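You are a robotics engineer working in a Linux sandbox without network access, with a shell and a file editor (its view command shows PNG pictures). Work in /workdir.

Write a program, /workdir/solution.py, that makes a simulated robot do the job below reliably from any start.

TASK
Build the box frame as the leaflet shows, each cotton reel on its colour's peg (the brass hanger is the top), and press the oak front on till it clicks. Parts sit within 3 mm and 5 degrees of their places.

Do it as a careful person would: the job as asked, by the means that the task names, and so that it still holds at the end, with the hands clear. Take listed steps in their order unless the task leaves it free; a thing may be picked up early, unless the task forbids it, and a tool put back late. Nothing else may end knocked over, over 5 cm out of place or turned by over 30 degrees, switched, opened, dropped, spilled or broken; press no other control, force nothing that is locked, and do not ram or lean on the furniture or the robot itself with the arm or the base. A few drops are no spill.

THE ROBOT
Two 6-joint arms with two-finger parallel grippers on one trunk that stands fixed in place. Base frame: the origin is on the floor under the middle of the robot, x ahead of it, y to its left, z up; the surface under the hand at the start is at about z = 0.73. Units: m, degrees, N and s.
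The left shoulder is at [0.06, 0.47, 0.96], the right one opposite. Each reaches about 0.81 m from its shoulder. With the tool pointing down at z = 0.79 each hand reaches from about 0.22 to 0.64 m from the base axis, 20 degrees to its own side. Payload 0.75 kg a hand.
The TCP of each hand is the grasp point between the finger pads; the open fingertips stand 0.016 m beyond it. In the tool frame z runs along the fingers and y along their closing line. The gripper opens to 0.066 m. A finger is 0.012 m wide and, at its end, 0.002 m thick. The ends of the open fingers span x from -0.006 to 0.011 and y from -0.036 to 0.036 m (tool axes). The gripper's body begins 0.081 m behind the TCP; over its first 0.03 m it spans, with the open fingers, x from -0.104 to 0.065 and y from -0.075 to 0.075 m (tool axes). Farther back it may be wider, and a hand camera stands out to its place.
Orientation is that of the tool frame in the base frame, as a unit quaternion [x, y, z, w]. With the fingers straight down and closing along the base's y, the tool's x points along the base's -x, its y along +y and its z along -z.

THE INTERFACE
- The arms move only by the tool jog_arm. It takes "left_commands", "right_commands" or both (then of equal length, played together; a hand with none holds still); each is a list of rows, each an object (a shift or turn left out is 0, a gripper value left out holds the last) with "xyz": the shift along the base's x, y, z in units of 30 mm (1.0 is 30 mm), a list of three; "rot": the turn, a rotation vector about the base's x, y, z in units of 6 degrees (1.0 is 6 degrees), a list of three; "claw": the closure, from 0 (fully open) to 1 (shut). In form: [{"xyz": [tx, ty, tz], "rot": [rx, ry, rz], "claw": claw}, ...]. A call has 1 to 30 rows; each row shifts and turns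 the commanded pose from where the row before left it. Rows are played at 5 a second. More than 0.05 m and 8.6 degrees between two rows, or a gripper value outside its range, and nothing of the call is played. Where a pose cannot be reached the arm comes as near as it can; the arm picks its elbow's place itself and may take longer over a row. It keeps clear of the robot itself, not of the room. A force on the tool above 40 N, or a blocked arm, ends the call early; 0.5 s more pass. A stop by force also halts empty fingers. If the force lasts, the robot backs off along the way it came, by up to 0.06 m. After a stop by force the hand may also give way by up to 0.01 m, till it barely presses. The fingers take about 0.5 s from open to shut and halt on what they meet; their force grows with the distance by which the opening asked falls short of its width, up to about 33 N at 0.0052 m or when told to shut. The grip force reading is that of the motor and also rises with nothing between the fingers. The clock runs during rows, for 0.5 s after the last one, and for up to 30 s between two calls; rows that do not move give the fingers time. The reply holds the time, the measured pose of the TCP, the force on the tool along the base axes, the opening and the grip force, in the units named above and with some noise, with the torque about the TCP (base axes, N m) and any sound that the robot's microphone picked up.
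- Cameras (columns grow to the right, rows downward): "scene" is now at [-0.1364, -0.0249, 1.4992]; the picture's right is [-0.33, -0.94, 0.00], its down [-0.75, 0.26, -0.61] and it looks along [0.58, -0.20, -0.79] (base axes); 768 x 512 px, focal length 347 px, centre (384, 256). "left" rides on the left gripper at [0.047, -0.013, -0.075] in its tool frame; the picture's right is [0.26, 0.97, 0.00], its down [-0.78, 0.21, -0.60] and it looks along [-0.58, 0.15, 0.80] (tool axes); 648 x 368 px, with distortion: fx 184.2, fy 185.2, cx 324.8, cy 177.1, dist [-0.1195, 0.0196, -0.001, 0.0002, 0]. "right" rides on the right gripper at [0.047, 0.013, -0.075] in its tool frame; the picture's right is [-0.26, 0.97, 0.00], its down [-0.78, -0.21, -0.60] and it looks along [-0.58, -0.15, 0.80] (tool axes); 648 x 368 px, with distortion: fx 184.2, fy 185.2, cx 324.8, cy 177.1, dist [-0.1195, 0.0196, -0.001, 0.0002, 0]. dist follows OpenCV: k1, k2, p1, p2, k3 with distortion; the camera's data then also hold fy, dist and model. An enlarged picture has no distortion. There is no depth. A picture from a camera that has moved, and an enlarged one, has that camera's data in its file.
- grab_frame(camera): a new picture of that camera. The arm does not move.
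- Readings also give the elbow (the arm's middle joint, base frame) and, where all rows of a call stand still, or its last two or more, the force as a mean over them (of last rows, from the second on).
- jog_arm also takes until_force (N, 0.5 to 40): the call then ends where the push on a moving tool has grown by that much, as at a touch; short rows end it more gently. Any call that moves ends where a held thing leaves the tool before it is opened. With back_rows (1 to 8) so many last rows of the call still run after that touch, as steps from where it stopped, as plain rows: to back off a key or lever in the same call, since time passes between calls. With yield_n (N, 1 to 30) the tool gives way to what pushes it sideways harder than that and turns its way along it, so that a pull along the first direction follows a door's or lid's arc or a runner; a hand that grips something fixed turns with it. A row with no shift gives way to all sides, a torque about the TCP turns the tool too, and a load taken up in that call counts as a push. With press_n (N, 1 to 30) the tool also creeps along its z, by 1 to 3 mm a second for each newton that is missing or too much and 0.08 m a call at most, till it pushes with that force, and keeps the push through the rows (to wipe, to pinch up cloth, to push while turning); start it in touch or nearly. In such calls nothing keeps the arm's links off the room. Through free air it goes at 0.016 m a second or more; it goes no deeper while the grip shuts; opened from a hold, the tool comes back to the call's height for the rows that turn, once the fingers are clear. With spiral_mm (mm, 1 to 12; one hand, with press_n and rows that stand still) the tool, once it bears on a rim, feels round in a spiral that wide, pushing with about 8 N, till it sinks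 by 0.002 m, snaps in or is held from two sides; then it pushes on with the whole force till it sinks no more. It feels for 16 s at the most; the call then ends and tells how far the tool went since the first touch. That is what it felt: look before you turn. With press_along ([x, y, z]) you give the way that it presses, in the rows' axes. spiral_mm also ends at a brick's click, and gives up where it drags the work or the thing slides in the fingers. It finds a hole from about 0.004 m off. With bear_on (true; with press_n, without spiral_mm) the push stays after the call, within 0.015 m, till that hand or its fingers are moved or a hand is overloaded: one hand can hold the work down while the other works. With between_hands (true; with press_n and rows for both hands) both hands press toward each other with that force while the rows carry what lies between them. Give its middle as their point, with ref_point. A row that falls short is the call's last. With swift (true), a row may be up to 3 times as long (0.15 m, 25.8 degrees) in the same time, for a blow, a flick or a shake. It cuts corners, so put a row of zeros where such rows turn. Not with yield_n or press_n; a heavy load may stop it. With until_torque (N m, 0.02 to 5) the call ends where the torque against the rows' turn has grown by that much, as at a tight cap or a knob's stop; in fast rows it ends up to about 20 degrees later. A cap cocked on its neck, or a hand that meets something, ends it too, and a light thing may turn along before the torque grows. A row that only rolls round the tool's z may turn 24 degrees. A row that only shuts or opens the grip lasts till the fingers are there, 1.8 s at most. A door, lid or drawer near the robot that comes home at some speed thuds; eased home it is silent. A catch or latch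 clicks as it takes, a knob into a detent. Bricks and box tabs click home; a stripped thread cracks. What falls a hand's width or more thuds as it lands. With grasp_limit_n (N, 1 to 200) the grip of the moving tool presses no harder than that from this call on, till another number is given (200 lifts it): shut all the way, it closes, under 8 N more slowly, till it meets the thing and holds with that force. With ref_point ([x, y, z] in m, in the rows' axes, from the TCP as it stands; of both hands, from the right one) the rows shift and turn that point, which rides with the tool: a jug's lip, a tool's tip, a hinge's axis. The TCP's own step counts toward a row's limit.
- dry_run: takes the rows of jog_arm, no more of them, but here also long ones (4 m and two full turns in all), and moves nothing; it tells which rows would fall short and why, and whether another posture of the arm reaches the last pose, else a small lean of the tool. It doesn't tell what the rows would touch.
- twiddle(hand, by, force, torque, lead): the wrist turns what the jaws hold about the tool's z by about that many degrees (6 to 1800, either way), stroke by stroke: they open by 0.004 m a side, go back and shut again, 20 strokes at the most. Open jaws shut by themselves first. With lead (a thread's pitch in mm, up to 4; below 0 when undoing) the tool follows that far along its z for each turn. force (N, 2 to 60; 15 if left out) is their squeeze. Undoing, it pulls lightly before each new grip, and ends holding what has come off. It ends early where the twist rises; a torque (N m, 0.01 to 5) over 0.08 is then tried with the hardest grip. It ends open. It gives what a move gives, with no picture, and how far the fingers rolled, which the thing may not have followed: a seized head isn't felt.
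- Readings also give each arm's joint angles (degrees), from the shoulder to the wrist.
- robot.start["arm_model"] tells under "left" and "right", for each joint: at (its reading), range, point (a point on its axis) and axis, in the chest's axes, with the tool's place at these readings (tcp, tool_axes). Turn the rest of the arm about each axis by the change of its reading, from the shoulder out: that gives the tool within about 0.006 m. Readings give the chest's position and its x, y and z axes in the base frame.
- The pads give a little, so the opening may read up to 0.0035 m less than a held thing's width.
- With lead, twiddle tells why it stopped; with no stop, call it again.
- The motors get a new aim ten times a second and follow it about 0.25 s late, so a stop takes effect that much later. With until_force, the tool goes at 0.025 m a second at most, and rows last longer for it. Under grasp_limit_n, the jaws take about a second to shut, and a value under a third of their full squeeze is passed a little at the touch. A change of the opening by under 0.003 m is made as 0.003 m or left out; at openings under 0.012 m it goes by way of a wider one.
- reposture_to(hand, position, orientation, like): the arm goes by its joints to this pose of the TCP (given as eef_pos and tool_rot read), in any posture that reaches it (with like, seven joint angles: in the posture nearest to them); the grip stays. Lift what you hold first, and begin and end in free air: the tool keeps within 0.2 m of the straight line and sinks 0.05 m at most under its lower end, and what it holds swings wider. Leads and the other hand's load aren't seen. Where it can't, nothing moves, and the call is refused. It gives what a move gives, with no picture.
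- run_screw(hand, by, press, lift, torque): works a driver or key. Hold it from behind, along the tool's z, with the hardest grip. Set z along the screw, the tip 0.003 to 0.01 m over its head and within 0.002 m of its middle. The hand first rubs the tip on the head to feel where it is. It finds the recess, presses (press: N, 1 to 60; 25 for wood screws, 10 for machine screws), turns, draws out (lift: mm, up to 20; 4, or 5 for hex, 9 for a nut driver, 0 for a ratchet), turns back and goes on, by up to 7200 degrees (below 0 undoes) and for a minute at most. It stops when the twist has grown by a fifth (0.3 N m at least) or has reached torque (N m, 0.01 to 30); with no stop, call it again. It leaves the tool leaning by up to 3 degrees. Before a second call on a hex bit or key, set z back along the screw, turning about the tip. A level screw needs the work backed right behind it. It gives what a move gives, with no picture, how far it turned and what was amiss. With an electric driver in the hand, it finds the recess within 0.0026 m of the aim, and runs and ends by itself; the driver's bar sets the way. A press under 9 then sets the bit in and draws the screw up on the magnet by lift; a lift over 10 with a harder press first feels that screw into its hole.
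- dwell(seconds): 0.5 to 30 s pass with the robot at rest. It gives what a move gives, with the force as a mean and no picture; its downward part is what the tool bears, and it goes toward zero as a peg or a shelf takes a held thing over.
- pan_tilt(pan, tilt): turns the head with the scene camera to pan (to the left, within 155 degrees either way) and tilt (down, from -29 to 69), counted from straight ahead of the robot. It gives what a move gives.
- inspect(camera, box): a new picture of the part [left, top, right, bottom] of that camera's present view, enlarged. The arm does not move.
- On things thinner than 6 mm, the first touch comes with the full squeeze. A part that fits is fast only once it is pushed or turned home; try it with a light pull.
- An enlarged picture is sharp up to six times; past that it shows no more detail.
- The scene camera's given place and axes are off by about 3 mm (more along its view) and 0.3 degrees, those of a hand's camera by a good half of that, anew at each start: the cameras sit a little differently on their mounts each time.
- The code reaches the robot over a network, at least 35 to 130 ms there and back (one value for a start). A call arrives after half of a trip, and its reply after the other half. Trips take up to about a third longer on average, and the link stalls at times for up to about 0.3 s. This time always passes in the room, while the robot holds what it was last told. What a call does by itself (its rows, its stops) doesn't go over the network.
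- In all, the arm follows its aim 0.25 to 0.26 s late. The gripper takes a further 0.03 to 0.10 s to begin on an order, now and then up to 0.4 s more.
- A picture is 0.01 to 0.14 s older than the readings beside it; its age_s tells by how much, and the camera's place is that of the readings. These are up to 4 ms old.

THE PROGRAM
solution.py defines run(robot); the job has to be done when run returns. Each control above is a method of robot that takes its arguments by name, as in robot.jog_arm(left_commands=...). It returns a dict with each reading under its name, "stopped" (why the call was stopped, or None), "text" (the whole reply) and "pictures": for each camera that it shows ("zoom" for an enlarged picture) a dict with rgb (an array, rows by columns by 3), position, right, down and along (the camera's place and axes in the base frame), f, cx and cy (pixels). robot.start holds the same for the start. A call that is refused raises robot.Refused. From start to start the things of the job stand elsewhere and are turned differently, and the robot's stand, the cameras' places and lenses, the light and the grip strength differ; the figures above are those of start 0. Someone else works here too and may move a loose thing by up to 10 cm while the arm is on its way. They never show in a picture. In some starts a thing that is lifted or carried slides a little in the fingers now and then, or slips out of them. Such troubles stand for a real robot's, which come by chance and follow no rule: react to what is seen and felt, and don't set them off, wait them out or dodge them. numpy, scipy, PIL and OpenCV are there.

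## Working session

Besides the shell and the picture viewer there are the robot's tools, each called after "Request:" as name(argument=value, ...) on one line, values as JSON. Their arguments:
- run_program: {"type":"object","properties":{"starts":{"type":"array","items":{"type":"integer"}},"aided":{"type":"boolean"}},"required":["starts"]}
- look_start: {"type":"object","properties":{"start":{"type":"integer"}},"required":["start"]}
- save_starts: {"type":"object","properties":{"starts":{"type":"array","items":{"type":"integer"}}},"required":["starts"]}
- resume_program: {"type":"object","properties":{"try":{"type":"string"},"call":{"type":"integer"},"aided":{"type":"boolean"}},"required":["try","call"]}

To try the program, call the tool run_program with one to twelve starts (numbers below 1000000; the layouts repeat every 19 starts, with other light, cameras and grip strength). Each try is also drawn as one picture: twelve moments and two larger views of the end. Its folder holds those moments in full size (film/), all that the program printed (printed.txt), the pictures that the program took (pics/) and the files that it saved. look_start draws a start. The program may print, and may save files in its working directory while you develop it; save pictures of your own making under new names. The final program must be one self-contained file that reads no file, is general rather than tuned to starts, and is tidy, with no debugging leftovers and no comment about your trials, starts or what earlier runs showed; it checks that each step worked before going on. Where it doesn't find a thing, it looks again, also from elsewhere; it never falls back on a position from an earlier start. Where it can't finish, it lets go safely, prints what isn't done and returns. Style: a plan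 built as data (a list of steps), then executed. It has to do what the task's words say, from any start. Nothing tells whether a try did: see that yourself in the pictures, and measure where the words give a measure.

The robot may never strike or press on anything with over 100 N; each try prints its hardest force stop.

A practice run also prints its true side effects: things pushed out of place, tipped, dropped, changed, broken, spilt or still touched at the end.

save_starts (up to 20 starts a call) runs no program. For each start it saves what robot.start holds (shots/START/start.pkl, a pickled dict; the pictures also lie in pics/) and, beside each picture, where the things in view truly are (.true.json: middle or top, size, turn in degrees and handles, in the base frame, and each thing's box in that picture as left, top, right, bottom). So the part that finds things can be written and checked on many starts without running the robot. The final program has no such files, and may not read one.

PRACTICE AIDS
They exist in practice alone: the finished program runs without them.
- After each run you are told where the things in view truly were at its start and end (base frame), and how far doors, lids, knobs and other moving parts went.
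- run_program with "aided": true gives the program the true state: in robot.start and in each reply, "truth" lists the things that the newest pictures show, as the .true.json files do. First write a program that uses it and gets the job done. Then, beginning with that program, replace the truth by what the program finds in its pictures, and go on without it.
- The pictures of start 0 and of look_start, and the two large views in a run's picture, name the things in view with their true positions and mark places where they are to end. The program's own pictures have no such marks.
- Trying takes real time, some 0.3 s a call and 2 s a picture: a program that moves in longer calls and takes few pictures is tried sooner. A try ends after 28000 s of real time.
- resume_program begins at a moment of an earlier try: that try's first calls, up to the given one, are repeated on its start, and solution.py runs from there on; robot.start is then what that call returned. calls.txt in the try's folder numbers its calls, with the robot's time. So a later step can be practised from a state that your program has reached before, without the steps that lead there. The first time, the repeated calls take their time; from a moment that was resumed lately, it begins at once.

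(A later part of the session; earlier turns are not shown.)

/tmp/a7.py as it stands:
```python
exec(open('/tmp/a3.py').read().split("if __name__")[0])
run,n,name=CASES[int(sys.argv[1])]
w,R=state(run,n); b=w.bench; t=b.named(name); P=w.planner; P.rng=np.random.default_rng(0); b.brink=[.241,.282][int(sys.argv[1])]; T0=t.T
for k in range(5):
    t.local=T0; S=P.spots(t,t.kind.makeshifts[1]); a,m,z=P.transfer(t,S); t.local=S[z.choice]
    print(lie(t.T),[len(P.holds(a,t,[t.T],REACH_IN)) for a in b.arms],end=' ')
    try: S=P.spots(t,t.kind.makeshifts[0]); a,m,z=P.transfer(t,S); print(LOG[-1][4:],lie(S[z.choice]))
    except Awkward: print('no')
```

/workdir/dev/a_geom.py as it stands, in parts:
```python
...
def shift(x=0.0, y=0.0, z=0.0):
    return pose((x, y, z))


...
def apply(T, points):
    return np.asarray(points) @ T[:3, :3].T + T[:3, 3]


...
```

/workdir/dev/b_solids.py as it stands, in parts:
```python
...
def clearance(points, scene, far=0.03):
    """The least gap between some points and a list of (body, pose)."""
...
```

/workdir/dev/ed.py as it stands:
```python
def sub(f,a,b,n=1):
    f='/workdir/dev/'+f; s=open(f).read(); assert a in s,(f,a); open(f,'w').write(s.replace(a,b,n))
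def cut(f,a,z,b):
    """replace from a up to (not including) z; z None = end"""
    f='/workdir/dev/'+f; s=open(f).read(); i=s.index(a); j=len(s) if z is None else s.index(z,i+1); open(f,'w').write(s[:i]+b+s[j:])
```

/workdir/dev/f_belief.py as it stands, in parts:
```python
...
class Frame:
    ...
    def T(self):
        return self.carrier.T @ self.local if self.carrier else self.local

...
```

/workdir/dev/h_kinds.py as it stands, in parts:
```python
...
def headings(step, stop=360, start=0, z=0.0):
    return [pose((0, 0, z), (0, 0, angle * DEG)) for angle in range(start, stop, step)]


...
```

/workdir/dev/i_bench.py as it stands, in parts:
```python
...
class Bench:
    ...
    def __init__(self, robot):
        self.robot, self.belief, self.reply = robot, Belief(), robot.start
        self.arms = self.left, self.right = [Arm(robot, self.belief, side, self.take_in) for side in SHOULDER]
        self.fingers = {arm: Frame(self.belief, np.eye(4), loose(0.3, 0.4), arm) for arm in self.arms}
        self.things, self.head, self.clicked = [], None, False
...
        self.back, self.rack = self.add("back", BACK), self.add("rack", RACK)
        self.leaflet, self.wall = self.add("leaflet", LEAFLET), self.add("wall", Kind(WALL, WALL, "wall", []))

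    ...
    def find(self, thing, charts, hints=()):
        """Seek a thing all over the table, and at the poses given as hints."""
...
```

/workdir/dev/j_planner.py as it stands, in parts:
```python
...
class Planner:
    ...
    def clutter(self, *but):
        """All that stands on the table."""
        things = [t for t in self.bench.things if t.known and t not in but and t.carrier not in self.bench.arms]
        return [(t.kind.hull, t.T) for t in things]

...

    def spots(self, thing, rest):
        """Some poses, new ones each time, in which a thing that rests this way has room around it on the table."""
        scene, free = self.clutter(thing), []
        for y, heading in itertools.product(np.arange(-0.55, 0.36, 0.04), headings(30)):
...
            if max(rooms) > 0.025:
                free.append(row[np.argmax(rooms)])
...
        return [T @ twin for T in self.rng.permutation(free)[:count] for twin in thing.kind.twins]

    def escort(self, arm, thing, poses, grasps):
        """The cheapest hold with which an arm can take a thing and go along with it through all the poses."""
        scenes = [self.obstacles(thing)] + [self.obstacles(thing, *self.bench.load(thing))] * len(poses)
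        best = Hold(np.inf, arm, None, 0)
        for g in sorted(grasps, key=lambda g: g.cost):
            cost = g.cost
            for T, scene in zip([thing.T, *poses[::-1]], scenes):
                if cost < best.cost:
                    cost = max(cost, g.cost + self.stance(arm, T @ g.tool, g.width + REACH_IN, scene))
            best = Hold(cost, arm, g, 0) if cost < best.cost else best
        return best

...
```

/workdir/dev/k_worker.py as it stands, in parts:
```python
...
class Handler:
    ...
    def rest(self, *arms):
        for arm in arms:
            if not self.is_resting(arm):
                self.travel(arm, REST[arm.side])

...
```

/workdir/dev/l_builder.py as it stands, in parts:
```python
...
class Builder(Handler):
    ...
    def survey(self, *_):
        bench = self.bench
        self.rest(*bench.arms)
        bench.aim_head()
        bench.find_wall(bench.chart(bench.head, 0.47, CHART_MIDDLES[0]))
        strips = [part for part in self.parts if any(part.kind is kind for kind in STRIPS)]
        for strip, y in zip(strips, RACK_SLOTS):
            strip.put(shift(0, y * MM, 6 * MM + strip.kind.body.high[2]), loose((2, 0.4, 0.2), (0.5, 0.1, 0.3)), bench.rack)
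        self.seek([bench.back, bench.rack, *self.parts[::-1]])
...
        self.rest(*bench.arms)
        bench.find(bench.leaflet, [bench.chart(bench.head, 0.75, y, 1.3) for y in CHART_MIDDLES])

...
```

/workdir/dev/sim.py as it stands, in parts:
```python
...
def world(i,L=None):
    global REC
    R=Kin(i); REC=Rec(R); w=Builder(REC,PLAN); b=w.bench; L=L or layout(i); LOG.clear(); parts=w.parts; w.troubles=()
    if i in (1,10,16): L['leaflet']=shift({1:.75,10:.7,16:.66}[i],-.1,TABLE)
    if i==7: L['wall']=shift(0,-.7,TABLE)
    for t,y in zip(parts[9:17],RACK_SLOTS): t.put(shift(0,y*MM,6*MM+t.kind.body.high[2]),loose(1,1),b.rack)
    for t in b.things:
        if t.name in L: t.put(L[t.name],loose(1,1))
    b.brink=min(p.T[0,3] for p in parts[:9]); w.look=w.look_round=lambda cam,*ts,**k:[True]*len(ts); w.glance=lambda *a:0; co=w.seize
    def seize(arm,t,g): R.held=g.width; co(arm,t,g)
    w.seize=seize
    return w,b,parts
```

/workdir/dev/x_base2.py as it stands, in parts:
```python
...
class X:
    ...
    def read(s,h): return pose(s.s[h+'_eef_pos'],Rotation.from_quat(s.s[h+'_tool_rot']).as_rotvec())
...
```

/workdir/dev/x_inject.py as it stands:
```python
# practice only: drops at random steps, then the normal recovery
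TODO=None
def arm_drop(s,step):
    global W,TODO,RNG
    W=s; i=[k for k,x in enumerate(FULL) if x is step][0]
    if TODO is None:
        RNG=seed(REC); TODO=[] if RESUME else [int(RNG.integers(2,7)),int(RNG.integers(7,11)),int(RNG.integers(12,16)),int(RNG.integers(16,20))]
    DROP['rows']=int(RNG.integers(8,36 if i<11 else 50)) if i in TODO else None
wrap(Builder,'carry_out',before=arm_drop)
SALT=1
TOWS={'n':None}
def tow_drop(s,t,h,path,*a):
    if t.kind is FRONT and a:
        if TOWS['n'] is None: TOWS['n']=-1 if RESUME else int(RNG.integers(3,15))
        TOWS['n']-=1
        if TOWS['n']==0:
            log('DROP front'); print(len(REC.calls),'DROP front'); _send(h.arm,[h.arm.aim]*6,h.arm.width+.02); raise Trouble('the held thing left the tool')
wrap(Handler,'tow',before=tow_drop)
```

```bash
cd /workdir && python - <<'EOF'
exec(open('/workdir/dev/ed.py').read())
cut('j_planner.py','    def spots','    def escort','''    def spots(self, thing, rest):
        """Some poses, new ones each time, in which a thing that rests this way has room around it on the table."""
        scene, free = self.clutter(thing), []
        for y, heading in itertools.product(np.arange(-0.55, 0.36, 0.04), headings(30)):
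            edge = self.bench.brink - apply(heading @ rest, thing.kind.hull.corners)[:, 0].min()
            row = [shift(edge + x, y) @ heading @ rest for x in (0.09, 0.05, 0.13, 0.01)]
            rooms = [clearance(apply(T, thing.kind.hull.probes), scene, 0.06) for T in row]
            if max(rooms) > 0.025:
                free.append(row[np.argmax(rooms)])
        count = 50 if rest[2, 2] > 0.5 else 12
        return [T @ twin for T in self.rng.permutation(free)[:count] for twin in thing.kind.twins]

''')
sub('i_bench.py','''        self.things, self.head, self.clicked = [], None, False
''','''        self.things, self.head, self.clicked = [], None, False
        self.brink = np.inf    # the table is known to reach this near to the robot
''')
sub('l_builder.py','''        self.rest(*bench.arms)
        bench.find(bench.leaflet''','''        bench.brink = min(part.T[0, 3] for part in self.parts if part.is_reel)
        self.rest(*bench.arms)
        bench.find(bench.leaflet''')
sub('sim.py','''    w.look=w.look_round=''','''    b.brink=min(p.T[0,3] for p in parts[:9]); w.look=w.look_round=''')
EOF
sed -i 's/P.rng=np.random.default_rng(0);/P.rng=np.random.default_rng(0); b.brink=[.241,.282][int(sys.argv[1])];/' /tmp/a7.py
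(timeout 300 python /tmp/a7.py 0 > /tmp/o0 2>&1 & timeout 300 python /tmp/a7.py 1 > /tmp/o1 2>&1; wait); cat /tmp/o0 /tmp/o1 | sed 's/  */ /g' | cut -c1-120; python dev/build.py x_dev.py x_main.py x_drop.py x_inject.py
```

```text
[269.6 -30. 743. 90. 0. 150. ] [38, 35] PLAN white reel left c2.3 tip[-0. -4.1 -0.8] lean56 cam-90 | None | left c0.4 ti
[ 269.6 10. 743. 90. 0. -150. ] [33, 41] PLAN white reel right c0.6 tip[ 0. -4.5 0.2] lean-64 cam-90 | None | right c0.4
[ 269.6 10. 743. 90. 0. -150. ] [33, 41] PLAN white reel right c0.6 tip[ 0. -4.5 0.2] lean-64 cam-90 | None | right c0.4
[264.4 -30. 743. 90. 0. 180. ] [38, 51] PLAN white reel right c4.1 tip[ 0. -3.7 1.3] lean-48 cam-90 | None | right c0.0 
[ 269.6 -70. 743. 90. 0. -150. ] [25, 51] PLAN white reel right c0.6 tip[ 0. -4.5 0.2] lean-64 cam-90 | None | right c0.
[310.8 -30. 743. 90. 0. -60. ] [32, 66] PLAN red reel left c0.3 tip[-0. -4.5 -0.2] lean64 cam-90 | None | left c0.1 tip[
[ 310.6 -110. 743. 90. 0. 30. ] [15, 86] PLAN red reel right c0.3 tip[ 0. -3.7 1.3] lean-48 cam-90 | None | right c0.0 t
[ 310.8 -110. 743. 90. 0. -60. ] [19, 71] PLAN red reel right c0.3 tip[ 0. -4.8 -0.5] lean72 cam90 | None | right c0.4 t
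[ 310.6 -110. 743. 90. 0. 30. ] [15, 86] PLAN red reel right c0.3 tip[ 0. -3.7 1.3] lean-48 cam-90 | None | right c0.0 t
[310.8 -30. 743. 90. -0. 60. ] [39, 51] PLAN red reel right c0.2 tip[ 0. -4.5 0.2] lean-64 cam-90 | None | right c0.3 ti
2170 lines
```

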